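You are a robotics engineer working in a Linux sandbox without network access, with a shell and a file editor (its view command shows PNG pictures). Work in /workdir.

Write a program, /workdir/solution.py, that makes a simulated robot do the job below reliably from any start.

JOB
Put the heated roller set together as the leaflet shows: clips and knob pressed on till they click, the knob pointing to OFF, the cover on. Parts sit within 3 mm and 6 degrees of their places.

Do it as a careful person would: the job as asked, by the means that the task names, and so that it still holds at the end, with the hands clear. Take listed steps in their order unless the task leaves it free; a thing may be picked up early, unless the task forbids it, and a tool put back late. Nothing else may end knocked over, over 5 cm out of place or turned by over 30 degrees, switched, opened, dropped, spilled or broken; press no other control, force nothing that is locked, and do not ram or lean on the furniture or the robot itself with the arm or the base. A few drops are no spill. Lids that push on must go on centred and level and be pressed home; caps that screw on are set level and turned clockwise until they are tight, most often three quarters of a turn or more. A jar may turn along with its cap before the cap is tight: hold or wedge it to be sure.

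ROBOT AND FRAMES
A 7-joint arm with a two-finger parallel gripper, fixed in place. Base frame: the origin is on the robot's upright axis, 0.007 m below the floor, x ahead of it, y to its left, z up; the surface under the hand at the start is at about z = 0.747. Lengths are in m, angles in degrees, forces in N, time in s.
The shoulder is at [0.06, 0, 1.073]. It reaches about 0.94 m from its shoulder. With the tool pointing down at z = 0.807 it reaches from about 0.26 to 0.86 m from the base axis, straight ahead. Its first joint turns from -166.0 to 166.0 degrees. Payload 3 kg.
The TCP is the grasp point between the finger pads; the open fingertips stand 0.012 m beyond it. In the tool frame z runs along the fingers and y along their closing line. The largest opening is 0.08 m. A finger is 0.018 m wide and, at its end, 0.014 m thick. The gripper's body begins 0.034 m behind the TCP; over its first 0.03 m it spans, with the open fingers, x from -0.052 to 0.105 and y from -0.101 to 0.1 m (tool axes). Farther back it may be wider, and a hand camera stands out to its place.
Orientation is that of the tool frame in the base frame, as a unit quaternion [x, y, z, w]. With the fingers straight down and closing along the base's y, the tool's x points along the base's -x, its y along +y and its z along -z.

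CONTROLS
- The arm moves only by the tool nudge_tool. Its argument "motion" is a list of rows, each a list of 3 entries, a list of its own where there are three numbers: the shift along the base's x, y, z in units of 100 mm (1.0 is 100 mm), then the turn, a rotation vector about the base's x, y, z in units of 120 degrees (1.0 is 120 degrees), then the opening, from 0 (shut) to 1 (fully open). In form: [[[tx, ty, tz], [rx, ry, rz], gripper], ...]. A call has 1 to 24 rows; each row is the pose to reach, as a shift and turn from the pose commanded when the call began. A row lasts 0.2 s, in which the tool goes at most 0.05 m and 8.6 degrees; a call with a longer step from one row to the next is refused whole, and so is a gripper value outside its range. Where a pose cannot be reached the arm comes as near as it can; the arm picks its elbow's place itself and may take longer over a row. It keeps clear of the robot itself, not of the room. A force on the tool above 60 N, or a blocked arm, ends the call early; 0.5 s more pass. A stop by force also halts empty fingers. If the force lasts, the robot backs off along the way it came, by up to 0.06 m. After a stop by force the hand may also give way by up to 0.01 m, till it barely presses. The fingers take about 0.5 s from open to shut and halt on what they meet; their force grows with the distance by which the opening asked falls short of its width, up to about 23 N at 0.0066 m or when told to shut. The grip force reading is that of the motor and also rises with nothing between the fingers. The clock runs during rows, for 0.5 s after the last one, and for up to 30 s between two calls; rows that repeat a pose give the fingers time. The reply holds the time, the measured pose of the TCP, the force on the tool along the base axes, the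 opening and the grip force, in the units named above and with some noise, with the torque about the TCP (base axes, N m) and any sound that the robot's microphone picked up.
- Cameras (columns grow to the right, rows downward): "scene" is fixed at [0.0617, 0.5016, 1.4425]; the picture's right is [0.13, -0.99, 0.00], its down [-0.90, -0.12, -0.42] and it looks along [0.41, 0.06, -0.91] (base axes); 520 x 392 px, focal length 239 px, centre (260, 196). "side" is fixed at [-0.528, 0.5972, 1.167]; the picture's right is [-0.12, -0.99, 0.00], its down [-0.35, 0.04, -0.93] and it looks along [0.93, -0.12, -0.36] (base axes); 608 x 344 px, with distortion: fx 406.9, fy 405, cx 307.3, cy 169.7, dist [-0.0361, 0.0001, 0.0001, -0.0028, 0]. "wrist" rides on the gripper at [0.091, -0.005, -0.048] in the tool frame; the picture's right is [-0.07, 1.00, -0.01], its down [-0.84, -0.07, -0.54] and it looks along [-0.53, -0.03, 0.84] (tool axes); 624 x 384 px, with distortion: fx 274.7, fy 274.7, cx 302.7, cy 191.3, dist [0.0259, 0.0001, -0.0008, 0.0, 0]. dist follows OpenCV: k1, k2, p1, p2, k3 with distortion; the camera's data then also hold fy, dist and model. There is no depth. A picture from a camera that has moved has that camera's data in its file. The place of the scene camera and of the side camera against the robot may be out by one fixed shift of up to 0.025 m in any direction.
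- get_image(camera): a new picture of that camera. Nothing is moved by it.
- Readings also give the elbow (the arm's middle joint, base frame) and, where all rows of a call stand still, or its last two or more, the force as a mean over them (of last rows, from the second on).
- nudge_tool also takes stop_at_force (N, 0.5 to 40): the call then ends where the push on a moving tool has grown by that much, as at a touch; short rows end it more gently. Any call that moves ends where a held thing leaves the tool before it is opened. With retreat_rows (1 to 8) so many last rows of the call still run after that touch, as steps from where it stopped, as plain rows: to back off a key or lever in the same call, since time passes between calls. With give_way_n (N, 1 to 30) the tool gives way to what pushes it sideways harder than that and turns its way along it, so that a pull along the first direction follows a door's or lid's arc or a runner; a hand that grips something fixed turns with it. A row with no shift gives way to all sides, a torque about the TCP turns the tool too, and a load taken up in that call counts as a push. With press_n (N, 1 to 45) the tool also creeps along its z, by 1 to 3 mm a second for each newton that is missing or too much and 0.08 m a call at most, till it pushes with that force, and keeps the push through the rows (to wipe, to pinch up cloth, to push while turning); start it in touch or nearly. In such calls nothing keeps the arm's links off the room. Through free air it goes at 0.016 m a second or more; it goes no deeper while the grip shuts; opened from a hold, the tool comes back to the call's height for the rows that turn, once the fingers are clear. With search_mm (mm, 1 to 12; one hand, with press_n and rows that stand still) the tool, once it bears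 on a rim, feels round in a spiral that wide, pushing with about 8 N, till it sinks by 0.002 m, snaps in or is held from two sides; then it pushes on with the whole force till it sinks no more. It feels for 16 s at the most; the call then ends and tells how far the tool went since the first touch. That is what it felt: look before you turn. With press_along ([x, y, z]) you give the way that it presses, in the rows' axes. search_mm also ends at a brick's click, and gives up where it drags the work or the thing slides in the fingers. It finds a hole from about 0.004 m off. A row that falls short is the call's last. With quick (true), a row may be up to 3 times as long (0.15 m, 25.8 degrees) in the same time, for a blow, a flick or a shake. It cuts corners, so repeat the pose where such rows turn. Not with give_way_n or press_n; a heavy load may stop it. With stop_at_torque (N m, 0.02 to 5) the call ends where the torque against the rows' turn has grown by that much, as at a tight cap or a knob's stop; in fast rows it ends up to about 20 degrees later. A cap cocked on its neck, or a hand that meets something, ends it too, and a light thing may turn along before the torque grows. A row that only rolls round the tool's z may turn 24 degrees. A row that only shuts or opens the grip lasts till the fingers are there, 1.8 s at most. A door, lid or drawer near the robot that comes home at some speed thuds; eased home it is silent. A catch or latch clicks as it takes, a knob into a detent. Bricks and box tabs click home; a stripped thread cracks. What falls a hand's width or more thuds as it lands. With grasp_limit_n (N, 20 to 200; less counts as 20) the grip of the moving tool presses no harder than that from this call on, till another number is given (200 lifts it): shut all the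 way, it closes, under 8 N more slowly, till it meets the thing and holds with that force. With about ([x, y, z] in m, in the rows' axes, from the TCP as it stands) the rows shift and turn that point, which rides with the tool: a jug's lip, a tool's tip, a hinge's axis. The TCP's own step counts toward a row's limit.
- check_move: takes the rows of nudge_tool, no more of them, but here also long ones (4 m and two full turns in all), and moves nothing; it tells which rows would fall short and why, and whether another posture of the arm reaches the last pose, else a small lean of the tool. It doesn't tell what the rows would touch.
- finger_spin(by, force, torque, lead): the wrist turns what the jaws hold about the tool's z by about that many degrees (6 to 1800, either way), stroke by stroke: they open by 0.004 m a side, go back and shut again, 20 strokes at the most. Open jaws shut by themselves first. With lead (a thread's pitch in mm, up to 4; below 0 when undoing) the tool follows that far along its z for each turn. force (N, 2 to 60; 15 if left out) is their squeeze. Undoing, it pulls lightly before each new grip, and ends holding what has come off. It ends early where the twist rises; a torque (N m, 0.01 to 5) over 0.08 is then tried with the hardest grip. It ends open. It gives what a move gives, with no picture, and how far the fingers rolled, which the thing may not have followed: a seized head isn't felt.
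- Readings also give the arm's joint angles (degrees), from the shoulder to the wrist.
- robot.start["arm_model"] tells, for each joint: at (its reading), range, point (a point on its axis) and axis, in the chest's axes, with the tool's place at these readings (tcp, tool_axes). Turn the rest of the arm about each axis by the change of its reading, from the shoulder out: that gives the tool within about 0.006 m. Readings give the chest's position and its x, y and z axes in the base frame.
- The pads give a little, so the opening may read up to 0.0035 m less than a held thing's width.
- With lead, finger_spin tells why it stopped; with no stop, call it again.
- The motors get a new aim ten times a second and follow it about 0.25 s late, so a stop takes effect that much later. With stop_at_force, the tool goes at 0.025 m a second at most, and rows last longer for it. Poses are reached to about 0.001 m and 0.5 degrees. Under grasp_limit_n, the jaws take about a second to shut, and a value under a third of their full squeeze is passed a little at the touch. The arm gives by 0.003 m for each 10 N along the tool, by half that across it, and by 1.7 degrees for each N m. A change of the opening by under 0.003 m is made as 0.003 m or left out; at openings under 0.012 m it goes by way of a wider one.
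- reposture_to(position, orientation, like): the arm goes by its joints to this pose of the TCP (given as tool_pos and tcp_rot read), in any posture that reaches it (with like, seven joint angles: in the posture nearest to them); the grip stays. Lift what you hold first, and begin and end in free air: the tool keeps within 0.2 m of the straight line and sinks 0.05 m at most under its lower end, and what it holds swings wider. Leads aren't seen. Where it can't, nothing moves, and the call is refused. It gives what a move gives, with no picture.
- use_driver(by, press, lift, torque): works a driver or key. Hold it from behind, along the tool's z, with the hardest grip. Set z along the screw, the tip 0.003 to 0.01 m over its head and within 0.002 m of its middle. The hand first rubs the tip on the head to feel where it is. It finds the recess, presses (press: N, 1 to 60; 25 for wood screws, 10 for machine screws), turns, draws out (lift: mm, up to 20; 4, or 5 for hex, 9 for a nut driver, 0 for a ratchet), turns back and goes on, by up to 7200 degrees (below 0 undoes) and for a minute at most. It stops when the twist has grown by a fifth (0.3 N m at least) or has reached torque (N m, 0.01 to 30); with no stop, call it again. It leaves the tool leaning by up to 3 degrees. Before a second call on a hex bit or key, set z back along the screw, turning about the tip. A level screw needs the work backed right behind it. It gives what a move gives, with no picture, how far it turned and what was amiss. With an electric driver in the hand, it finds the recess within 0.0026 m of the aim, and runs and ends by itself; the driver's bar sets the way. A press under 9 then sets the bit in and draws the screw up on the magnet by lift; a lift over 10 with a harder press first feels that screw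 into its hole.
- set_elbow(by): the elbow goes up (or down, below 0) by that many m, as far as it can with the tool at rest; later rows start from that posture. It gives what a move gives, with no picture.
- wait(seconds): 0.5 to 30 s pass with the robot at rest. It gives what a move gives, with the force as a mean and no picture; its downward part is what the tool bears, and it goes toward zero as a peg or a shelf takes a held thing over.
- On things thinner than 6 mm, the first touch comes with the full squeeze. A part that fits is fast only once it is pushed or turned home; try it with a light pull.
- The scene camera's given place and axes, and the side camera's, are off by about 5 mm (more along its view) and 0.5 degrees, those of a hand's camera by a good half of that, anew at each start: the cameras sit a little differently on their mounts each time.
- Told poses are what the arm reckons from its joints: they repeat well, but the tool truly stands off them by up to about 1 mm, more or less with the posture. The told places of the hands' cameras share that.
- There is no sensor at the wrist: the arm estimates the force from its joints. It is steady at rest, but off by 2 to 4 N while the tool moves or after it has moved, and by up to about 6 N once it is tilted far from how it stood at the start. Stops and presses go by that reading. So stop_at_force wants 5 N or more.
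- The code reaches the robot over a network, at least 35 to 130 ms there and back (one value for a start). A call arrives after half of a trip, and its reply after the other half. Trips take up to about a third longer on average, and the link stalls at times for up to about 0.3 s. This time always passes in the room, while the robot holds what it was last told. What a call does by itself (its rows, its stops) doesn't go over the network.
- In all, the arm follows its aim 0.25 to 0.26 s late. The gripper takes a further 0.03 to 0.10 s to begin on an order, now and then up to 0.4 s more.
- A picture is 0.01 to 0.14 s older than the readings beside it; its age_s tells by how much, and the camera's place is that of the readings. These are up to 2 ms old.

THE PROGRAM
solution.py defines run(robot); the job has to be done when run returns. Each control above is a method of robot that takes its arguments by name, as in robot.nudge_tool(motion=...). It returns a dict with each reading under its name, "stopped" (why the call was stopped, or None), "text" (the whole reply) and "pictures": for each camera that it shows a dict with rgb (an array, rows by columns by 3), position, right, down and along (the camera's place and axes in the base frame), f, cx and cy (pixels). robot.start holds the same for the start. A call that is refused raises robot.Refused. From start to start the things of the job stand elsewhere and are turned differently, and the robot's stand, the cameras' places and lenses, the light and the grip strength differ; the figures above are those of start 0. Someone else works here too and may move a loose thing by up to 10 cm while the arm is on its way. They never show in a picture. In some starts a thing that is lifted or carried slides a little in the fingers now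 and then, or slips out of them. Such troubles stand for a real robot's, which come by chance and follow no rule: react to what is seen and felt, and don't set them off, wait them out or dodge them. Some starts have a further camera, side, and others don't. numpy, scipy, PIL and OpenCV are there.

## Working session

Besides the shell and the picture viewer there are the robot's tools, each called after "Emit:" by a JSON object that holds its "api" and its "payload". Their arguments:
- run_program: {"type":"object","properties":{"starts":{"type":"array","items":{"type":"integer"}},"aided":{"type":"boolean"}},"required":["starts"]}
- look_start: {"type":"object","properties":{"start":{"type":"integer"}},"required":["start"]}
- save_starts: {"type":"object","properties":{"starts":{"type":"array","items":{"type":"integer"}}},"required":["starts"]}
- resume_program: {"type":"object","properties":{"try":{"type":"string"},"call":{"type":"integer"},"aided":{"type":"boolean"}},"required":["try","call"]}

Start 0 reads:
time: 0.0
tool_pos: [0.4363, 0.2119, 1.0436]
tcp_rot: [-0.001, 1.0, 0.0, 0.0]
force: [0.0, 0.0, 0.0]
torque: [0.0, 0.0, 0.0]
finger_gap: 0.08
finger_force: 0.1
joint angles: [27.8, -18.1, 1.5, 142.5, 0.6, 55.7, 28.8]
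elbow: [0.0411, -0.0071, 1.399]
chest position: [-0.0001, -0.0002, 1.0728]
chest axes: [[1.0, 0.0001, 0.0], [-0.0001, 1.0, 0.0], [0.0, 0.0, 1.0]]
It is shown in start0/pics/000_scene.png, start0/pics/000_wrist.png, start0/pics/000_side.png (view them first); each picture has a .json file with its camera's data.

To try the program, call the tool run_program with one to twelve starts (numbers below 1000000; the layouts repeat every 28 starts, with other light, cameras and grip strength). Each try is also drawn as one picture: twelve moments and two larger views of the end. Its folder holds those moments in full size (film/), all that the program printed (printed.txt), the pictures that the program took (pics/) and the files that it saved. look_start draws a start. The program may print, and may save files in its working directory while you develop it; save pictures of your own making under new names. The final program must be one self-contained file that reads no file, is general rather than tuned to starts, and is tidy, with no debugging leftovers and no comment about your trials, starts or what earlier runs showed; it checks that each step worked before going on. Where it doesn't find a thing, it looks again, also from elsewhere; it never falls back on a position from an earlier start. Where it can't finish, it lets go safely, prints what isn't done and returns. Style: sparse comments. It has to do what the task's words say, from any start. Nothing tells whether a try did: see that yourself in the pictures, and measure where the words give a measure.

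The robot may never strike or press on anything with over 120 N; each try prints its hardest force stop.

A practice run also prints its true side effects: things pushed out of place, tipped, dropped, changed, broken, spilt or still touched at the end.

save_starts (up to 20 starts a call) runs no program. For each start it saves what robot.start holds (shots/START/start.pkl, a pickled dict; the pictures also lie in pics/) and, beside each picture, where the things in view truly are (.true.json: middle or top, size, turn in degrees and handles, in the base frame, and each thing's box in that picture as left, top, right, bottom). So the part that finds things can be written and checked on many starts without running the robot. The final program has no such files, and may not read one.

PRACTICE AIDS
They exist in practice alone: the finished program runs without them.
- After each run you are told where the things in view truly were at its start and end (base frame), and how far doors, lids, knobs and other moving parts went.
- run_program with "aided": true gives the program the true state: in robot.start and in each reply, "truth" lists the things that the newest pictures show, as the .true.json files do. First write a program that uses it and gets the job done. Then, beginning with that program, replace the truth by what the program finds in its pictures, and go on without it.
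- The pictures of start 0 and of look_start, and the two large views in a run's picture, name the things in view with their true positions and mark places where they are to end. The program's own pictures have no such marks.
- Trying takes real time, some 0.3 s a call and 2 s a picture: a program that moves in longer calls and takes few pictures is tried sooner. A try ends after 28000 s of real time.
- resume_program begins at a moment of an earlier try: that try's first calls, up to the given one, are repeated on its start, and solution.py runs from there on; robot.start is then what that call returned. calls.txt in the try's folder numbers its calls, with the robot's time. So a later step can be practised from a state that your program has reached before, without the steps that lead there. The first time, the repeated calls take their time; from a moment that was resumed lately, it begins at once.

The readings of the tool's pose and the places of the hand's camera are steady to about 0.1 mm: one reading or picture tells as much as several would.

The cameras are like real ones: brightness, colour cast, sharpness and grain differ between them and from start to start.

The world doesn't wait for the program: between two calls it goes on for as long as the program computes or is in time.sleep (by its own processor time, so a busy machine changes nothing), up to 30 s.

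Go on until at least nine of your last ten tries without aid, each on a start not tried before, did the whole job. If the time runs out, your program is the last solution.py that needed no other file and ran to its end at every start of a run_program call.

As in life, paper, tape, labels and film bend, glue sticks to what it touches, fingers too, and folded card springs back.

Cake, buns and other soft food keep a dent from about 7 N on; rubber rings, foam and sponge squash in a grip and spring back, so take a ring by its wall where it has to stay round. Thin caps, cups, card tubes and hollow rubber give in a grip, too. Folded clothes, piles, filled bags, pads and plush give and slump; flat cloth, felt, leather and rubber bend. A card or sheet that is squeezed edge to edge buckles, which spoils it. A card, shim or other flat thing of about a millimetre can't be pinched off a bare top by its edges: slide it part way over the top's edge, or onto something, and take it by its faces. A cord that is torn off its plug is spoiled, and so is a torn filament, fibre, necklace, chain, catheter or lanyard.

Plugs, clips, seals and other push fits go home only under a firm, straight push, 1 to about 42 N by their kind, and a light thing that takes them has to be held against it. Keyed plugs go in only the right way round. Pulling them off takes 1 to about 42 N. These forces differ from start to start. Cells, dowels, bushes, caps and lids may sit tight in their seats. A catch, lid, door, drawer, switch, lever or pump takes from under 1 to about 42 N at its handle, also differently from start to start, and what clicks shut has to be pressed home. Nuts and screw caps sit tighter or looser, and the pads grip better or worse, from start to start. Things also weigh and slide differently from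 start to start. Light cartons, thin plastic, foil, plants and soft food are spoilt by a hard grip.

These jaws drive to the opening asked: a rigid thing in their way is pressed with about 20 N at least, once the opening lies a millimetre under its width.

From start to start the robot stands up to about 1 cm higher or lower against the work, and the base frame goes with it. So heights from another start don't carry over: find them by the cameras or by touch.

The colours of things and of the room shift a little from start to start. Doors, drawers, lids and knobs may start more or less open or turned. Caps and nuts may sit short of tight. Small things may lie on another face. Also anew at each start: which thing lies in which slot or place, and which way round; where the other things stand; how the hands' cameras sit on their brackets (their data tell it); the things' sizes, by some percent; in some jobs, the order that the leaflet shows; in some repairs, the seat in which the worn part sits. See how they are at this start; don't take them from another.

```bash
cd /workdir; ls -laR . | head -50; cat start0/pics/*.json; nproc; free -g
```

```text
.:
total 16
drwxr-xr-x  4 agent agent 4096 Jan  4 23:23 .
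drwxr-xr-x 22 root  root  4096 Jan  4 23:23 ..
drwxr-xr-x  2 agent agent 4096 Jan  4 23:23 pics
drwxr-xr-x  3 agent agent 4096 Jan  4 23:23 start0

./pics:
total 8
drwxr-xr-x 2 agent agent 4096 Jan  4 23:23 .
drwxr-xr-x 4 agent agent 4096 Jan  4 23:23 ..

./start0:
total 12
drwxr-xr-x 3 agent agent 4096 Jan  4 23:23 .
drwxr-xr-x 4 agent agent 4096 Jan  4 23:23 ..
drwxr-xr-x 2 agent agent 4096 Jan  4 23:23 pics

./start0/pics:
total 860
drwxr-xr-x 2 agent agent   4096 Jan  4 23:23 .
drwxr-xr-x 3 agent agent   4096 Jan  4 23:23 ..
-rw-r--r-- 1 agent agent    198 Jan  1  1970 000_scene.json
-rw-r--r-- 1 agent agent 290343 Jan  1  1970 000_scene.png
-rw-r--r-- 1 agent agent    277 Jan  1  1970 000_side.json
-rw-r--r-- 1 agent agent 282744 Jan  1  1970 000_side.png
-rw-r--r-- 1 agent agent    272 Jan  1  1970 000_wrist.json
-rw-r--r-- 1 agent agent 279509 Jan  1  1970 000_wrist.png
{"position": [0.0617, 0.5016, 1.4425], "right": [0.1345, -0.9909, 0.0], "down": [-0.9013, -0.1224, -0.4156], "along": [0.4118, 0.0559, -0.9096], "f": 238.8, "cx": 260.0, "cy": 196.0, "age_s": 0.085}{"position": [-0.528, 0.5972, 1.167], "right": [-0.1244, -0.9922, 0.0], "down": [-0.3535, 0.0443, -0.9344], "along": [0.9271, -0.1163, -0.3563], "f": 406.9, "cx": 307.3, "cy": 169.7, "fy": 405.0, "dist": [-0.0361, 0.0001, 0.0001, -0.0028, 0], "model": "radial", "age_s": 0.092}{"position": [0.3461, 0.2058, 1.0915], "right": [0.0701, 0.9974, 0.0123], "down": [0.8431, -0.0658, 0.5338], "along": [0.5332, -0.027, -0.8455], "f": 274.7, "cx": 302.7, "cy": 191.3, "fy": 274.7, "dist": [0.0259, 0.0001, -0.0008, 0.0, 0], "model": "radial", "age_s": 0.02}2
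               total        used        free      shared  buff/cache   available
Mem:               3           0           3           0           0           3
Swap:              0           0           0
```

View /workdir/start0/pics/000_scene.png

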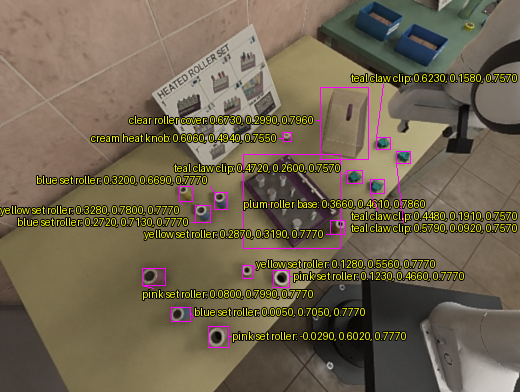

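View /workdir/start0/pics/000_wrist.png

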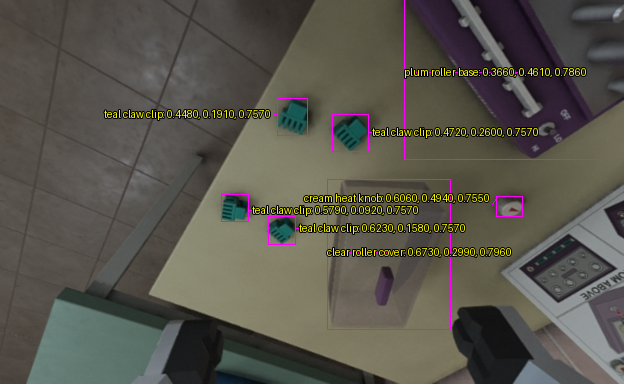

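View /workdir/start0/pics/000_side.png

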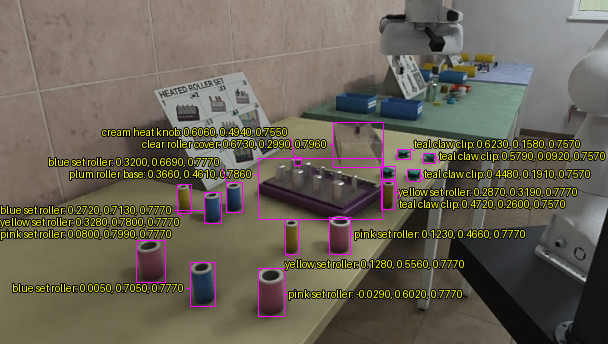

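Emit:
{"api": "save_starts", "payload": {"starts": [0,1,2,3,4,5,6,7,8,9,10,11,12,13,14,15,16,17,18,19]}}

```text
shots/0: start.pkl, pics/000_scene.true.json, pics/000_wrist.true.json, pics/000_side.true.json
shots/1: start.pkl, pics/000_scene.true.json, pics/000_wrist.true.json, pics/000_side.true.json
shots/2: start.pkl, pics/000_scene.true.json, pics/000_wrist.true.json, pics/000_side.true.json
shots/3: start.pkl, pics/000_scene.true.json, pics/000_wrist.true.json, pics/000_side.true.json
shots/4: start.pkl, pics/000_scene.true.json, pics/000_wrist.true.json, pics/000_side.true.json
shots/5: start.pkl, pics/000_scene.true.json, pics/000_wrist.true.json, pics/000_side.true.json
shots/6: start.pkl, pics/000_scene.true.json, pics/000_wrist.true.json, pics/000_side.true.json
shots/7: start.pkl, pics/000_scene.true.json, pics/000_wrist.true.json, pics/000_side.true.json
shots/8: start.pkl, pics/000_scene.true.json, pics/000_wrist.true.json, pics/000_side.true.json
shots/9: start.pkl, pics/000_scene.true.json, pics/000_wrist.true.json, pics/000_side.true.json
shots/10: start.pkl, pics/000_scene.true.json, pics/000_wrist.true.json, pics/000_side.true.json
shots/11: start.pkl, pics/000_scene.true.json, pics/000_wrist.true.json, pics/000_side.true.json
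shots/12: start.pkl, pics/000_scene.true.json, pics/000_wrist.true.json, pics/000_side.true.json
shots/13: start.pkl, pics/000_scene.true.json, pics/000_wrist.true.json, pics/000_side.true.json
shots/14: start.pkl, pics/000_scene.true.json, pics/000_wrist.true.json, pics/000_side.true.json
shots/15: start.pkl, pics/000_scene.true.json, pics/000_wrist.true.json, pics/000_side.true.json
shots/16: start.pkl, pics/000_scene.true.json, pics/000_wrist.true.json, pics/000_side.true.json
shots/17: start.pkl, pics/000_scene.true.json, pics/000_wrist.true.json, pics/000_side.true.json
shots/18: start.pkl, pics/000_scene.true.json, pics/000_wrist.true.json, pics/000_side.true.json
shots/19: start.pkl, pics/000_scene.true.json, pics/000_wrist.true.json, pics/000_side.true.json
```

```bash
cd /workdir; ls shots/0 shots/0/pics; cat shots/0/pics/000_scene.true.json; echo; python3 -c "
import pickle
d=pickle.load(open('shots/0/start.pkl','rb'))
for k,v in d.items():
    if k=='pictures':
        for c,p in v.items():
            print(c,{a:(b if a!='rgb' else b.shape) for a,b in p.items()})
    else: print(k,':',v)
"; python3 -c "import cv2, scipy, numpy, sys; print(cv2.__version__, scipy.__version__, numpy.__version__, sys.version)"; pip list 2>/dev/null
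```

```text
shots/0:
pics
start.pkl

shots/0/pics:
000_scene.json
000_scene.png
000_scene.true.json
000_side.json
000_side.png
000_side.true.json
000_wrist.json
000_wrist.png
000_wrist.true.json
{"time_s": 0.0, "things": [{"name": "plum roller base", "centre": [0.366, 0.461, 0.786], "size": [0.255, 0.184, 0.077], "yaw": 44.0, "tilt": 0, "foot_top_z": [0.747, 0.825], "box": [243, 154, 340, 248]}, {"name": "pink set roller", "centre": [0.123, 0.466, 0.777], "size": [0.037, 0.037, 0.061], "yaw": -63.0, "tilt": 0, "foot_top_z": [0.747, 0.808], "box": [273, 270, 289, 287]}, {"name": "blue set roller", "centre": [0.32, 0.669, 0.777], "size": [0.03, 0.03, 0.061], "yaw": 110.0, "tilt": 0, "foot_top_z": [0.747, 0.808], "box": [214, 192, 227, 209]}, {"name": "pink set roller", "centre": [0.08, 0.799, 0.777], "size": [0.037, 0.037, 0.061], "yaw": -110.0, "tilt": 0, "foot_top_z": [0.747, 0.808], "box": [142, 268, 165, 285]}, {"name": "pink set roller", "centre": [-0.029, 0.602, 0.777], "size": [0.037, 0.037, 0.061], "yaw": -28.0, "tilt": 0, "foot_top_z": [0.747, 0.808], "box": [208, 326, 228, 347]}, {"name": "yellow set roller", "centre": [0.328, 0.78, 0.777], "size": [0.025, 0.025, 0.061], "yaw": 163.0, "tilt": 0, "foot_top_z": [0.747, 0.808], "box": [179, 186, 192, 201]}, {"name": "blue set roller", "centre": [0.272, 0.713, 0.777], "size": [0.03, 0.03, 0.061], "yaw": -19.0, "tilt": 0, "foot_top_z": [0.747, 0.808], "box": [195, 205, 210, 222]}, {"name": "yellow set roller", "centre": [0.287, 0.319, 0.777], "size": [0.025, 0.025, 0.061], "yaw": -119.0, "tilt": 0, "foot_top_z": [0.747, 0.808], "box": [330, 220, 345, 234]}, {"name": "blue set roller", "centre": [0.005, 0.705, 0.777], "size": [0.03, 0.03, 0.061], "yaw": 57.0, "tilt": 0, "foot_top_z": [0.747, 0.808], "box": [171, 307,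 190, 321]}, {"name": "yellow set roller", "centre": [0.128, 0.556, 0.777], "size": [0.025, 0.025, 0.061], "yaw": -111.0, "tilt": 0, "foot_top_z": [0.747, 0.808], "box": [242, 265, 252, 278]}, {"name": "clear roller cover", "centre": [0.673, 0.299, 0.796], "size": [0.241, 0.123, 0.098], "yaw": -6.0, "tilt": 0, "foot_top_z": [0.747, 0.845], "box": [320, 87, 368, 159]}, {"name": "teal claw clip", "centre": [0.448, 0.191, 0.757], "size": [0.032, 0.021, 0.033], "yaw": -116.0, "tilt": 90, "foot_top_z": [0.747, 0.768], "box": [370, 179, 384, 193]}, {"name": "teal claw clip", "centre": [0.472, 0.26, 0.757], "size": [0.032, 0.021, 0.033], "yaw": -139.0, "tilt": 90, "foot_top_z": [0.747, 0.768], "box": [347, 170, 362, 183]}, {"name": "teal claw clip", "centre": [0.623, 0.158, 0.757], "size": [0.032, 0.021, 0.033], "yaw": -144.0, "tilt": 90, "foot_top_z": [0.747, 0.768], "box": [376, 137, 390, 149]}, {"name": "teal claw clip", "centre": [0.579, 0.092, 0.757], "size": [0.032, 0.021, 0.033], "yaw": 163.0, "tilt": 90, "foot_top_z": [0.747, 0.768], "box": [396, 151, 410, 163]}, {"name": "cream heat knob", "centre": [0.606, 0.494, 0.755], "size": [0.027, 0.027, 0.016], "yaw": -18.0, "tilt": 0, "foot_top_z": [0.747, 0.763], "box": [283, 132, 291, 141]}]}
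stopped : None
text : time: 0.0
tool_pos: [0.4363, 0.2119, 1.0436]
tcp_rot: [-0.001, 1.0, 0.0, 0.0]
force: [0.0, 0.0, 0.0]
torque: [0.0, 0.0, 0.0]
finger_gap: 0.08
finger_force: 0.1
joint angles: [27.8, -18.1, 1.5, 142.5, 0.6, 55.7, 28.8]
elbow: [0.0411, -0.0071, 1.399]
chest position: [-0.0001, -0.0002, 1.0728]
chest axes: [[1.0, 0.0001, 0.0], [-0.0001, 1.0, 0.0], [0.0, 0.0, 1.0]]
time : 0.0
tool_pos : [0.4363, 0.2119, 1.0436]
tcp_rot : [-0.001, 1.0, 0.0, 0.0]
force : [0.0, 0.0, 0.0]
torque : [0.0, 0.0, 0.0]
finger_gap : 0.08
finger_force : 0.1
joint angles : [27.8, -18.1, 1.5, 142.5, 0.6, 55.7, 28.8]
elbow : [0.0411, -0.0071, 1.399]
chest position : [-0.0001, -0.0002, 1.0728]
chest axes : [[1.0, 0.0001, 0.0], [-0.0001, 1.0, 0.0], [0.0, 0.0, 1.0]]
scene {'position': array([0.0617, 0.5016, 1.4425]), 'right': array([ 0.1345, -0.9909,  0.    ]), 'down': array([-0.9013, -0.1224, -0.4156]), 'along': array([ 0.4118,  0.0559, -0.9096]), 'f': 238.8, 'cx': 260.0, 'cy': 196.0, 'age_s': 0.085, 'rgb': (392, 520, 3)}
wrist {'position': array([0.3461, 0.2058, 1.0915]), 'right': array([0.0701, 0.9974, 0.0123]), 'down': array([ 0.8431, -0.0658,  0.5338]), 'along': array([ 0.5332, -0.027 , -0.8455]), 'f': 274.7, 'cx': 302.7, 'cy': 191.3, 'fy': 274.7, 'dist': array([ 0.0259,  0.0001, -0.0008,  0.    ,  0.    ]), 'model': 'radial', 'age_s': 0.02, 'rgb': (384, 624, 3)}
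side {'position': array([-0.528 ,  0.5972,  1.167 ]), 'right': array([-0.1244, -0.9922,  0.    ]), 'down': array([-0.3535,  0.0443, -0.9344]), 'along': array([ 0.9271, -0.1163, -0.3563]), 'f': 406.9, 'cx': 307.3, 'cy': 169.7, 'fy': 405.0, 'dist': array([-0.0361,  0.0001,  0.0001, -0.0028,  0.    ]), 'model': 'radial', 'age_s': 0.092, 'rgb': (344, 608, 3)}
arm_model : {'at': [27.79, -18.13, 1.52, 142.45, 0.59, 55.65, 28.85], 'range': [[-164.0, 164.0], [-99.0, 99.0], [-164.0, 164.0], [6.0, 174.0], [-164.0, 164.0], [-33.0, 179.0], [-209.0, 119.0]], 'point': [[0.06, 0.0, 0.0], [0.06, 0.0, 0.0], [-0.027, -0.0458, 0.3003], [0.0413, -0.0074, 0.326], [0.3593, 0.1692, 0.1775], [0.3593, 0.1692, 0.1775], [0.4363, 0.2118, 0.0706]], 'axis': [[0.0, 0.0, 1.0], [-0.4662, 0.8847, 0.0], [-0.2752, -0.145, 0.9504], [-0.4884, 0.8726, -0.0083], [0.7229, 0.3993, -0.564], [-0.4833, 0.8755, 0.0003], [0.0002, 0.0004, -1.0]], 'slides': [False, False, False, False, False, False, False], 'tcp': [0.4363, 0.2118, -0.0294], 'tool_axes': [[-1.0, -0.001, -0.0002], [-0.001, 1.0, 0.0004], [0.0002, 0.0004, -1.0]]}
4.12.0 1.16.1 2.3.5 3.13.15 (main, Aug  5 2026, 12:25:43) [GCC 15.3.0]
```

Emit:
{"api": "save_starts", "payload": {"starts": [20,21,22,23,24,25,26,27,28,29,30,31,32,33,34,35,36,37,38,39]}}

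```text
shots/20: start.pkl, pics/000_scene.true.json, pics/000_wrist.true.json, pics/000_side.true.json
shots/21: start.pkl, pics/000_scene.true.json, pics/000_wrist.true.json, pics/000_side.true.json
shots/22: start.pkl, pics/000_scene.true.json, pics/000_wrist.true.json, pics/000_side.true.json
shots/23: start.pkl, pics/000_scene.true.json, pics/000_wrist.true.json, pics/000_side.true.json
shots/24: start.pkl, pics/000_scene.true.json, pics/000_wrist.true.json, pics/000_side.true.json
shots/25: start.pkl, pics/000_scene.true.json, pics/000_wrist.true.json, pics/000_side.true.json
shots/26: start.pkl, pics/000_scene.true.json, pics/000_wrist.true.json, pics/000_side.true.json
shots/27: start.pkl, pics/000_scene.true.json, pics/000_wrist.true.json, pics/000_side.true.json
shots/28: start.pkl, pics/000_scene.true.json, pics/000_wrist.true.json, pics/000_side.true.json
shots/29: start.pkl, pics/000_scene.true.json, pics/000_wrist.true.json, pics/000_side.true.json
shots/30: start.pkl, pics/000_scene.true.json, pics/000_wrist.true.json, pics/000_side.true.json
shots/31: start.pkl, pics/000_scene.true.json, pics/000_wrist.true.json, pics/000_side.true.json
shots/32: start.pkl, pics/000_scene.true.json, pics/000_wrist.true.json, pics/000_side.true.json
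shots/33: start.pkl, pics/000_scene.true.json, pics/000_wrist.true.json, pics/000_side.true.json
shots/34: start.pkl, pics/000_scene.true.json, pics/000_wrist.true.json, pics/000_side.true.json
shots/35: start.pkl, pics/000_scene.true.json, pics/000_wrist.true.json, pics/000_side.true.json
shots/36: start.pkl, pics/000_scene.true.json, pics/000_wrist.true.json, pics/000_side.true.json
shots/37: start.pkl, pics/000_scene.true.json, pics/000_wrist.true.json, pics/000_side.true.json
shots/38: start.pkl, pics/000_scene.true.json, pics/000_wrist.true.json, pics/000_side.true.json
shots/39: start.pkl, pics/000_scene.true.json, pics/000_wrist.true.json, pics/000_side.true.json
```

```bash
cd /workdir; mkdir -p dev tmp; cat > dev/common.py <<'E'
import pickle, json, numpy as np, cv2, os, glob
def load(s):
    return pickle.load(open(f'/workdir/shots/{s}/start.pkl','rb'))
def truth(s):
    out=[]
    for c in ('scene','wrist','side'):
        p=f'/workdir/shots/{s}/pics/000_{c}.true.json'
        if os.path.exists(p):
            for t in json.load(open(p))['things']:
                if not any(o['name']==t['name'] and o['centre']==t['centre'] for o in out): out.append(t)
    return out
def save(name,img): cv2.imwrite('/workdir/tmp/'+name,np.ascontiguousarray(img[...,::-1]) if img.ndim==3 else img)
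def grid(ims,n):
    h=max(i.shape[0] for i in ims); w=max(i.shape[1] for i in ims)
    rows=(len(ims)+n-1)//n
    o=np.zeros((rows*h,n*w,3),np.uint8)
    for k,i in enumerate(ims):
        if i.ndim==2: i=np.dstack([i]*3)
        o[k//n*h:k//n*h+i.shape[0],k%n*w:k%n*w+i.shape[1]]=i
    return o
E
cd dev; python3 -c "
from common import *
for g in range(3):
    save(f'scenes{g}.png',grid([load(s)['pictures']['scene']['rgb'] for s in range(g*9,g*9+9)],3))
for s in range(40):
    d=load(s); T=truth(s)
    b=[t for t in T if 'base' in t['name']][0]
    print(s,list(d['pictures']),d['tool_pos'],b['centre'],b['size'],b['yaw'],b['foot_top_z'],len(T), d['pictures']['scene']['position'], d['pictures']['scene']['f'])
print(set(t['name'] for s in range(40) for t in truth(s)))
"
```

```text
0 ['scene', 'wrist', 'side'] [0.4363, 0.2119, 1.0436] [0.366, 0.461, 0.786] [0.255, 0.184, 0.077] 44.0 [0.747, 0.825] 16 [0.0617 0.5016 1.4425] 238.8
1 ['scene', 'wrist', 'side'] [0.4821, 0.2666, 1.0714] [0.428, 0.421, 0.776] [0.247, 0.179, 0.075] -33.0 [0.738, 0.813] 16 [0.2295 0.5056 1.2725] 174.3
2 ['scene', 'wrist', 'side'] [0.4199, 0.0369, 1.0091] [0.545, 0.375, 0.772] [0.247, 0.179, 0.075] 146.0 [0.735, 0.81] 16 [0.4039 0.6407 1.4285] 180.4
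3 ['scene', 'wrist', 'side'] [0.0376, 0.4863, 1.0836] [0.515, 0.482, 0.775] [0.258, 0.187, 0.078] -72.0 [0.736, 0.815] 16 [0.394  0.642  1.4312] 211.9
4 ['scene', 'wrist', 'side'] [0.4939, 0.0905, 1.0251] [0.614, 0.439, 0.776] [0.253, 0.183, 0.077] -32.0 [0.738, 0.815] 16 [0.2359 0.5002 1.4354] 203.8
5 ['scene', 'wrist', 'side'] [0.2375, 0.4881, 1.0351] [0.588, 0.111, 0.775] [0.258, 0.187, 0.078] -89.0 [0.736, 0.814] 16 [0.3997 0.4883 1.4317] 252.1
6 ['scene', 'wrist', 'side'] [0.0533, 0.4049, 1.0131] [0.544, 0.378, 0.785] [0.244, 0.176, 0.074] 150.0 [0.748, 0.822] 16 [0.215  0.6363 1.2837] 174.3
7 ['scene', 'wrist', 'side'] [0.402, 0.2716, 1.0272] [0.57, 0.46, 0.789] [0.259, 0.187, 0.079] -58.0 [0.749, 0.828] 16 [ 0.2242 -0.4736  1.301 ] 224.7
8 ['scene', 'wrist', 'side'] [0.4742, -0.0295, 0.9909] [0.539, 0.467, 0.771] [0.253, 0.183, 0.077] -47.0 [0.732, 0.809] 16 [0.0648 0.6372 1.2728] 215.0
9 ['scene', 'wrist', 'side'] [-0.0392, 0.4082, 1.0428] [0.293, 0.546, 0.778] [0.242, 0.175, 0.074] -13.0 [0.741, 0.815] 16 [0.2129 0.6419 1.4348] 199.4
10 ['scene', 'wrist', 'side'] [0.1617, 0.3756, 1.0905] [0.438, 0.475, 0.779] [0.245, 0.177, 0.075] 150.0 [0.742, 0.816] 16 [0.3946 0.6384 1.4365] 261.1
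11 ['scene', 'wrist', 'side'] [0.2713, 0.4821, 1.0721] [0.543, 0.375, 0.77] [0.259, 0.188, 0.079] -34.0 [0.731, 0.81] 16 [0.3998 0.6376 1.2671] 204.0
12 ['scene', 'wrist', 'side'] [0.2132, 0.4184, 1.0073] [0.516, 0.589, 0.773] [0.257, 0.186, 0.078] -154.0 [0.734, 0.812] 16 [0.2274 0.6529 1.4281] 200.6
13 ['scene', 'wrist', 'side'] [0.0633, 0.427, 1.0088] [0.544, 0.295, 0.788] [0.253, 0.183, 0.077] 138.0 [0.75, 0.827] 16 [0.218  0.6335 1.2879] 174.3
14 ['scene', 'wrist', 'side'] [0.4752, 0.0963, 0.9971] [0.511, 0.485, 0.776] [0.247, 0.178, 0.075] 173.0 [0.738, 0.813] 16 [0.0622 0.4993 1.433 ] 260.2
15 ['scene', 'wrist', 'side'] [0.3792, 0.3027, 1.0511] [0.471, 0.444, 0.774] [0.259, 0.187, 0.079] -47.0 [0.735, 0.813] 16 [0.3942 0.4912 1.27  ] 174.3
16 ['scene', 'wrist', 'side'] [0.4045, 0.2688, 1.0219] [0.591, 0.358, 0.778] [0.242, 0.175, 0.074] -49.0 [0.741, 0.815] 16 [0.4136 0.4983 1.2759] 174.3
17 ['scene', 'wrist', 'side'] [0.3397, 0.4445, 1.0845] [0.353, 0.527, 0.779] [0.247, 0.179, 0.075] 73.0 [0.742, 0.817] 16 [ 0.4104 -0.4806  1.444 ] 221.2
18 ['scene', 'wrist', 'side'] [0.4719, 0.1105, 1.005] [0.421, 0.498, 0.771] [0.258, 0.187, 0.079] -8.0 [0.732, 0.811] 16 [0.2216 0.4918 1.4265] 202.5
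19 ['scene', 'wrist', 'side'] [-0.0136, 0.5266, 0.9994] [0.406, 0.52, 0.778] [0.255, 0.184, 0.077] -50.0 [0.739, 0.817] 16 [0.3952 0.4974 1.4326] 215.3
20 ['scene', 'wrist', 'side'] [0.4843, 0.0559, 1.0045] [0.604, -0.147, 0.779] [0.245, 0.177, 0.074] -10.0 [0.742, 0.816] 16 [ 0.2289 -0.6373  1.438 ] 214.1
21 ['scene', 'wrist', 'side'] [0.4839, 0.0703, 1.0809] [0.658, 0.275, 0.781] [0.25, 0.18, 0.076] -77.0 [0.743, 0.819] 16 [ 0.0538 -0.4758  1.4489] 220.7
22 ['scene', 'wrist', 'side'] [0.4498, 0.0019, 1.0489] [0.555, 0.396, 0.771] [0.242, 0.175, 0.074] 79.0 [0.735, 0.808] 16 [0.0598 0.6396 1.4299] 184.5
23 ['scene', 'wrist', 'side'] [0.462, -0.0083, 1.0633] [0.775, 0.153, 0.767] [0.242, 0.175, 0.074] -70.0 [0.73, 0.804] 16 [ 0.4084 -0.4802  1.2713] 264.6
24 ['scene', 'wrist', 'side'] [0.1198, 0.4875, 1.0312] [0.605, 0.468, 0.783] [0.243, 0.176, 0.074] -145.0 [0.746, 0.82] 16 [0.3964 0.6425 1.439 ] 200.5
25 ['scene', 'wrist', 'side'] [0.141, 0.3733, 1.0849] [0.46, 0.358, 0.778] [0.254, 0.184, 0.077] -165.0 [0.739, 0.816] 16 [0.3961 0.498  1.432 ] 178.0
26 ['scene', 'wrist', 'side'] [0.479, -0.0493, 1.0674] [0.483, 0.354, 0.767] [0.243, 0.176, 0.074] -46.0 [0.731, 0.804] 16 [0.0647 0.6403 1.428 ] 230.5
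27 ['scene', 'wrist', 'side'] [0.4107, 0.3006, 1.0493] [0.552, 0.338, 0.78] [0.249, 0.18, 0.076] -42.0 [0.742, 0.818] 16 [ 0.4003 -0.4802  1.4422] 239.0
28 ['scene', 'wrist', 'side'] [0.3813, 0.1574, 1.0098] [0.366, 0.461, 0.786] [0.255, 0.184, 0.077] 44.0 [0.747, 0.825] 16 [0.0506 0.6384 1.4424] 187.7
29 ['scene', 'wrist', 'side'] [0.4199, 0.0779, 1.0235] [0.428, 0.421, 0.776] [0.247, 0.179, 0.075] -33.0 [0.738, 0.813] 16 [0.0647 0.643  1.4354] 229.4
30 ['scene', 'wrist', 'side'] [0.1079, 0.4876, 1.0087] [0.545, 0.375, 0.772] [0.247, 0.179, 0.075] 146.0 [0.735, 0.81] 16 [0.3945 0.6446 1.4278] 248.0
31 ['scene', 'wrist', 'side'] [0.1515, 0.5064, 1.0546] [0.515, 0.482, 0.775] [0.258, 0.187, 0.078] -72.0 [0.736, 0.815] 16 [ 0.3956 -0.4751  1.4447] 250.2
32 ['scene', 'wrist', 'side'] [0.2657, 0.4235, 1.0427] [0.614, 0.439, 0.776] [0.253, 0.183, 0.077] -32.0 [0.738, 0.815] 16 [0.4044 0.4929 1.4318] 197.3
33 ['scene', 'wrist', 'side'] [0.4951, 0.0323, 1.0615] [0.588, 0.111, 0.775] [0.258, 0.187, 0.078] -89.0 [0.736, 0.814] 16 [0.2368 0.4909 1.2766] 217.8
34 ['scene', 'wrist', 'side'] [0.3853, 0.3627, 1.0146] [0.544, 0.378, 0.785] [0.244, 0.176, 0.074] 150.0 [0.748, 0.822] 16 [ 0.2138 -0.6238  1.4588] 192.5
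35 ['scene', 'wrist', 'side'] [0.4273, 0.2294, 1.0544] [0.57, 0.46, 0.789] [0.259, 0.187, 0.079] -58.0 [0.749, 0.828] 16 [0.2223 0.6395 1.4447] 215.8
36 ['scene', 'wrist', 'side'] [0.1588, 0.4902, 1.0864] [0.539, 0.467, 0.771] [0.253, 0.183, 0.077] -47.0 [0.732, 0.809] 16 [0.3941 0.6471 1.4259] 203.2
37 ['scene', 'wrist', 'side'] [-0.0599, 0.3857, 1.005] [0.293, 0.546, 0.778] [0.242, 0.175, 0.074] -13.0 [0.741, 0.815] 16 [0.0505 0.4922 1.2738] 174.3
38 ['scene', 'wrist', 'side'] [0.4267, 0.2794, 1.093] [0.438, 0.475, 0.779] [0.245, 0.177, 0.075] 150.0 [0.742, 0.816] 16 [0.0612 0.6414 1.4372] 212.7
39 ['scene', 'wrist', 'side'] [0.26, 0.3092, 0.9897] [0.543, 0.375, 0.77] [0.259, 0.188, 0.079] -34.0 [0.731, 0.81] 16 [0.3981 0.6379 1.2671] 192.4
{'teal claw clip', 'cream heat knob', 'blue set roller', 'plum roller base', 'pink set roller', 'clear roller cover', 'yellow set roller'}
```

View /workdir/tmp/scenes0.png

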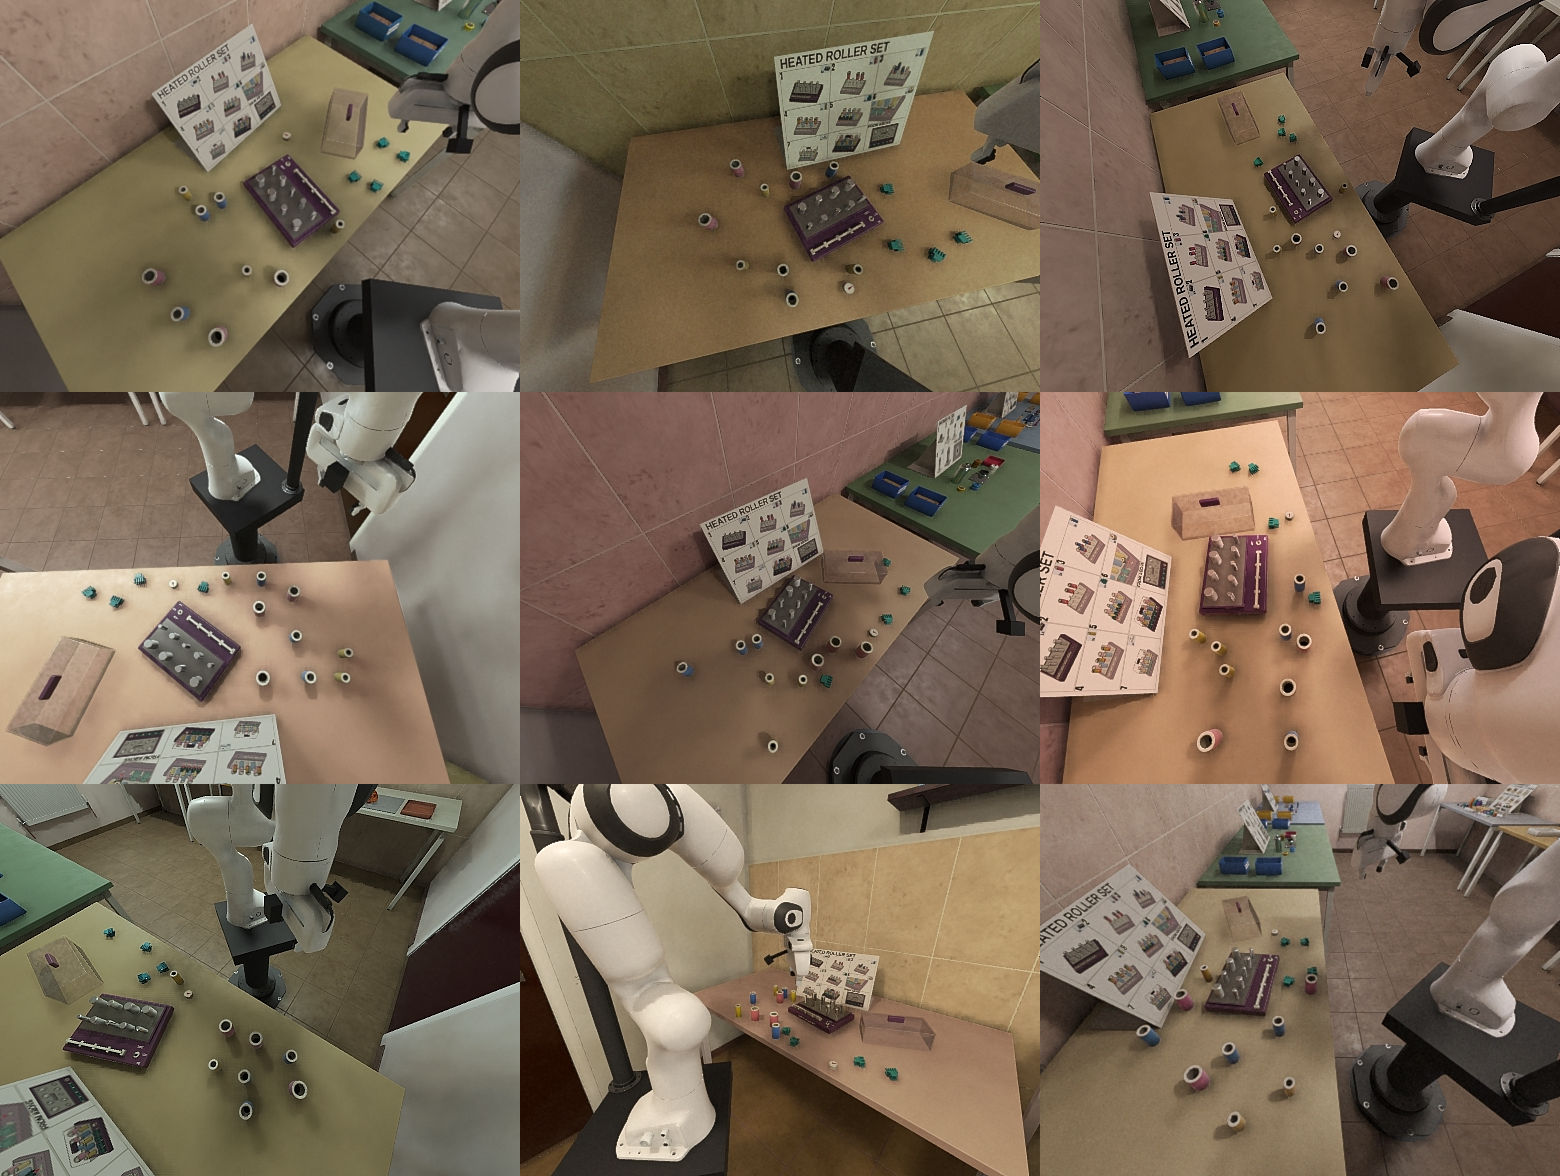

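Emit:
{"api": "look_start", "payload": {"start": 1}}

```text
time: 0.0
tool_pos: [0.4821, 0.2666, 1.0714]
tcp_rot: [0.001, 1.0, 0.001, 0.0]
force: [0.0, 0.0, 0.0]
torque: [0.0, 0.0, 0.0]
finger_gap: 0.0801
finger_force: 0.1
joint angles: [31.7, -8.2, 0.5, 128.0, 0.2, 60.1, 32.3]
elbow: [0.091, 0.0201, 1.3979]
chest position: [-0.0002, -0.0003, 1.0731]
chest axes: [[1.0, 0.0, 0.0], [0.0, 1.0, 0.0], [0.0, 0.0, 1.0]]
pictures: runs/003_start1/pics/000_scene.png, runs/003_start1/pics/000_wrist.png, runs/003_start1/pics/000_side.png
```

```bash
cd /workdir/dev; python3 -c "
from common import *
for s in range(28):
    T=truth(s)
    print(s, 'clips',[(t['tilt'],round(t['foot_top_z'][1]-t['foot_top_z'][0],3)) for t in T if 'clip' in t['name']], 'rollers',set(t['tilt'] for t in T if 'set roller' in t['name']),'knob',[(t['tilt'],t['size']) for t in T if 'knob' in t['name']],'cover',[(t['tilt'],t['size']) for t in T if 'cover' in t['name']], 'r',round(min(np.hypot(*t['centre'][:2]) for t in T),2),round(max(np.hypot(*t['centre'][:2]) for t in T),2),'ang',round(min(np.degrees(np.arctan2(t['centre'][1],t['centre'][0])) for t in T)),round(max(np.degrees(np.arctan2(t['centre'][1],t['centre'][0])) for t in T)))
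"
```

```text
0 clips [(90, 0.021), (90, 0.021), (90, 0.021), (90, 0.021)] rollers {0} knob [(0, [0.027, 0.027, 0.016])] cover [(0, [0.241, 0.123, 0.098])] r 0.43 0.85 ang 9 93
1 clips [(90, 0.02), (90, 0.02), (90, 0.02), (90, 0.02)] rollers {0} knob [(0, [0.027, 0.027, 0.015])] cover [(0, [0.233, 0.119, 0.095])] r 0.4 0.86 ang 0 73
2 clips [(90, 0.02), (90, 0.02), (90, 0.02), (90, 0.02)] rollers {0} knob [(0, [0.027, 0.027, 0.015])] cover [(0, [0.233, 0.119, 0.095])] r 0.49 0.95 ang 6 78
3 clips [(90, 0.021), (90, 0.021), (90, 0.021), (90, 0.021)] rollers {0} knob [(0, [0.028, 0.028, 0.016])] cover [(0, [0.244, 0.125, 0.099])] r 0.47 0.92 ang 10 79
4 clips [(90, 0.02), (90, 0.02), (90, 0.02), (90, 0.02)] rollers {0} knob [(0, [0.027, 0.027, 0.016])] cover [(0, [0.239, 0.122, 0.097])] r 0.51 0.88 ang 0 68
5 clips [(90, 0.021), (90, 0.021), (90, 0.021), (90, 0.021)] rollers {0} knob [(0, [0.028, 0.028, 0.016])] cover [(0, [0.244, 0.125, 0.099])] r 0.41 0.82 ang -31 52
6 clips [(90, 0.02), (90, 0.02), (90, 0.02), (90, 0.02)] rollers {0} knob [(0, [0.026, 0.026, 0.015])] cover [(0, [0.231, 0.118, 0.094])] r 0.46 0.88 ang -6 80
7 clips [(90, 0.021), (90, 0.021), (90, 0.021), (90, 0.021)] rollers {0} knob [(0, [0.028, 0.028, 0.016])] cover [(0, [0.244, 0.125, 0.1])] r 0.46 0.84 ang 4 70
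8 clips [(90, 0.021), (90, 0.021), (90, 0.021), (90, 0.021)] rollers {0} knob [(0, [0.027, 0.027, 0.016])] cover [(0, [0.239, 0.122, 0.097])] r 0.5 0.92 ang 17 74
9 clips [(90, 0.02), (90, 0.02), (90, 0.02), (90, 0.02)] rollers {0} knob [(0, [0.026, 0.026, 0.015])] cover [(0, [0.229, 0.117, 0.093])] r 0.4 0.87 ang 32 105
10 clips [(90, 0.02), (90, 0.02), (90, 0.02), (90, 0.02)] rollers {0} knob [(0, [0.026, 0.026, 0.015])] cover [(0, [0.232, 0.119, 0.094])] r 0.38 0.84 ang 8 86
11 clips [(90, 0.021), (90, 0.021), (90, 0.021), (90, 0.021)] rollers {0} knob [(0, [0.028, 0.028, 0.016])] cover [(0, [0.245, 0.125, 0.1])] r 0.44 0.87 ang -4 83
12 clips [(90, 0.021), (90, 0.021), (90, 0.021), (90, 0.021)] rollers {0} knob [(0, [0.028, 0.028, 0.016])] cover [(0, [0.243, 0.124, 0.099])] r 0.56 0.91 ang 8 76
13 clips [(90, 0.02), (90, 0.02), (90, 0.02), (90, 0.02)] rollers {0} knob [(0, [0.027, 0.027, 0.016])] cover [(0, [0.239, 0.122, 0.097])] r 0.45 0.8 ang -13 71
14 clips [(90, 0.02), (90, 0.02), (90, 0.02), (90, 0.02)] rollers {0} knob [(0, [0.027, 0.027, 0.015])] cover [(0, [0.233, 0.119, 0.095])] r 0.44 0.85 ang 9 85
15 clips [(90, 0.021), (90, 0.021), (90, 0.021), (90, 0.021)] rollers {0} knob [(0, [0.028, 0.028, 0.016])] cover [(0, [0.245, 0.125, 0.1])] r 0.43 0.92 ang 0 90
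16 clips [(90, 0.02), (90, 0.02), (90, 0.02), (90, 0.02)] rollers {0} knob [(0, [0.026, 0.026, 0.015])] cover [(0, [0.229, 0.117, 0.093])] r 0.5 0.84 ang -6 64
17 clips [(90, 0.02), (90, 0.02), (90, 0.02), (90, 0.02)] rollers {0} knob [(0, [0.027, 0.027, 0.015])] cover [(0, [0.233, 0.119, 0.095])] r 0.4 0.79 ang 8 88
18 clips [(90, 0.021), (90, 0.021), (90, 0.021), (90, 0.021)] rollers {0} knob [(0, [0.028, 0.028, 0.016])] cover [(0, [0.244, 0.125, 0.099])] r 0.46 0.81 ang 7 96
19 clips [(90, 0.021), (90, 0.021), (90, 0.021), (90, 0.021)] rollers {0} knob [(0, [0.027, 0.027, 0.016])] cover [(0, [0.241, 0.123, 0.098])] r 0.47 0.86 ang 15 91
20 clips [(90, 0.019), (90, 0.019), (90, 0.019), (90, 0.019)] rollers {0} knob [(0, [0.026, 0.026, 0.015])] cover [(0, [0.232, 0.118, 0.094])] r 0.39 0.73 ang -52 26
21 clips [(90, 0.02), (90, 0.02), (90, 0.02), (90, 0.02)] rollers {0} knob [(0, [0.027, 0.027, 0.015])] cover [(0, [0.236, 0.121, 0.096])] r 0.51 0.88 ang -10 54
22 clips [(90, 0.019), (90, 0.019), (90, 0.019), (90, 0.019)] rollers {0} knob [(0, [0.026, 0.026, 0.015])] cover [(0, [0.229, 0.117, 0.093])] r 0.42 0.87 ang 1 88
23 clips [(90, 0.02), (90, 0.02), (90, 0.02), (90, 0.02)] rollers {0} knob [(0, [0.026, 0.026, 0.015])] cover [(0, [0.229, 0.117, 0.093])] r 0.54 0.92 ang -27 41
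24 clips [(90, 0.02), (90, 0.02), (90, 0.02), (90, 0.02)] rollers {0} knob [(0, [0.026, 0.026, 0.015])] cover [(0, [0.23, 0.117, 0.094])] r 0.58 0.93 ang -2 73
25 clips [(90, 0.02), (90, 0.02), (90, 0.02), (90, 0.02)] rollers {0} knob [(0, [0.027, 0.027, 0.016])] cover [(0, [0.24, 0.123, 0.098])] r 0.45 0.89 ang -2 83
26 clips [(90, 0.02), (90, 0.02), (90, 0.02), (90, 0.02)] rollers {0} knob [(0, [0.026, 0.026, 0.015])] cover [(0, [0.23, 0.118, 0.094])] r 0.36 0.84 ang 0 82
27 clips [(90, 0.02), (90, 0.02), (90, 0.02), (90, 0.02)] rollers {0} knob [(0, [0.027, 0.027, 0.015])] cover [(0, [0.235, 0.12, 0.096])] r 0.45 0.81 ang -13 68
```

View /workdir/runs/003_start1/pics/000_wrist.png

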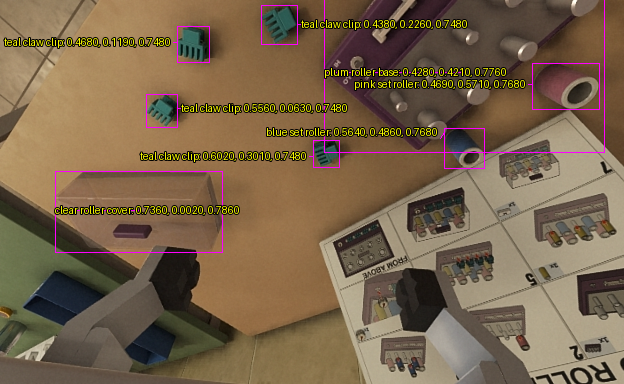

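```bash
cd /workdir/dev; python3 -c "
from common import *
ims=[]
for s in range(28):
    T=truth(s)
    im=np.full((300,380,3),255,np.uint8)
    P=lambda x,y:(int(220-y*220),int(250-x*220))
    cv2.circle(im,P(0,0),int(.86*220),(200,200,200));cv2.circle(im,P(0,0),5,(0,0,0))
    for t in T:
        col={'teal':(0,160,160),'crea':(0,0,0),'blue':(0,0,255),'plum':(100,0,100),'pink':(255,100,150),'clea':(150,150,150),'yell':(200,200,0)}[t['name'][:4]]
        c=t['centre'];a=np.radians(t['yaw']);sx,sy=t['size'][0]/2,t['size'][1]/2
        pts=np.array([P(c[0]+u*sx*np.cos(a)-v*sy*np.sin(a),c[1]+u*sx*np.sin(a)+v*sy*np.cos(a)) for u,v in((1,1),(1,-1),(-1,-1),(-1,1))])
        cv2.fillPoly(im,[pts],col)
    cv2.putText(im,str(s),(5,20),0,.7,(0,0,0),2)
    ims.append(im)
    far=[(t['name'][:6],round(np.hypot(t['centre'][0]-.06,t['centre'][1]),3)) for t in T if np.hypot(t['centre'][0]-.06,t['centre'][1])>.78]
    print(s,[(a,float(b)) for a,b in far])
save('lay.png',grid(ims,5))
"
```

```text
0 [('pink s', 0.799), ('yellow', 0.825)]
1 [('pink s', 0.837)]
2 [('blue s', 0.814), ('clear ', 0.887)]
3 [('yellow', 0.836), ('blue s', 0.795), ('yellow', 0.786), ('clear ', 0.863)]
4 [('blue s', 0.856), ('teal c', 0.794)]
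5 []
6 [('yellow', 0.857)]
7 [('blue s', 0.788), ('yellow', 0.798), ('clear ', 0.783)]
8 [('pink s', 0.832), ('blue s', 0.892), ('yellow', 0.801), ('clear ', 0.853)]
9 [('clear ', 0.821)]
10 [('clear ', 0.786)]
11 [('blue s', 0.842)]
12 [('blue s', 0.85), ('yellow', 0.832), ('clear ', 0.854)]
13 []
14 [('pink s', 0.84), ('blue s', 0.825)]
15 [('clear ', 0.869)]
16 [('blue s', 0.782), ('teal c', 0.792)]
17 []
18 [('pink s', 0.787)]
19 [('pink s', 0.818), ('blue s', 0.846)]
20 []
21 [('teal c', 0.822)]
22 [('pink s', 0.855)]
23 [('yellow', 0.877), ('blue s', 0.807), ('clear ', 0.83)]
24 [('pink s', 0.865), ('yellow', 0.804), ('clear ', 0.87), ('cream ', 0.799)]
25 [('blue s', 0.867), ('yellow', 0.827), ('clear ', 0.798)]
26 [('blue s', 0.815)]
27 []
```

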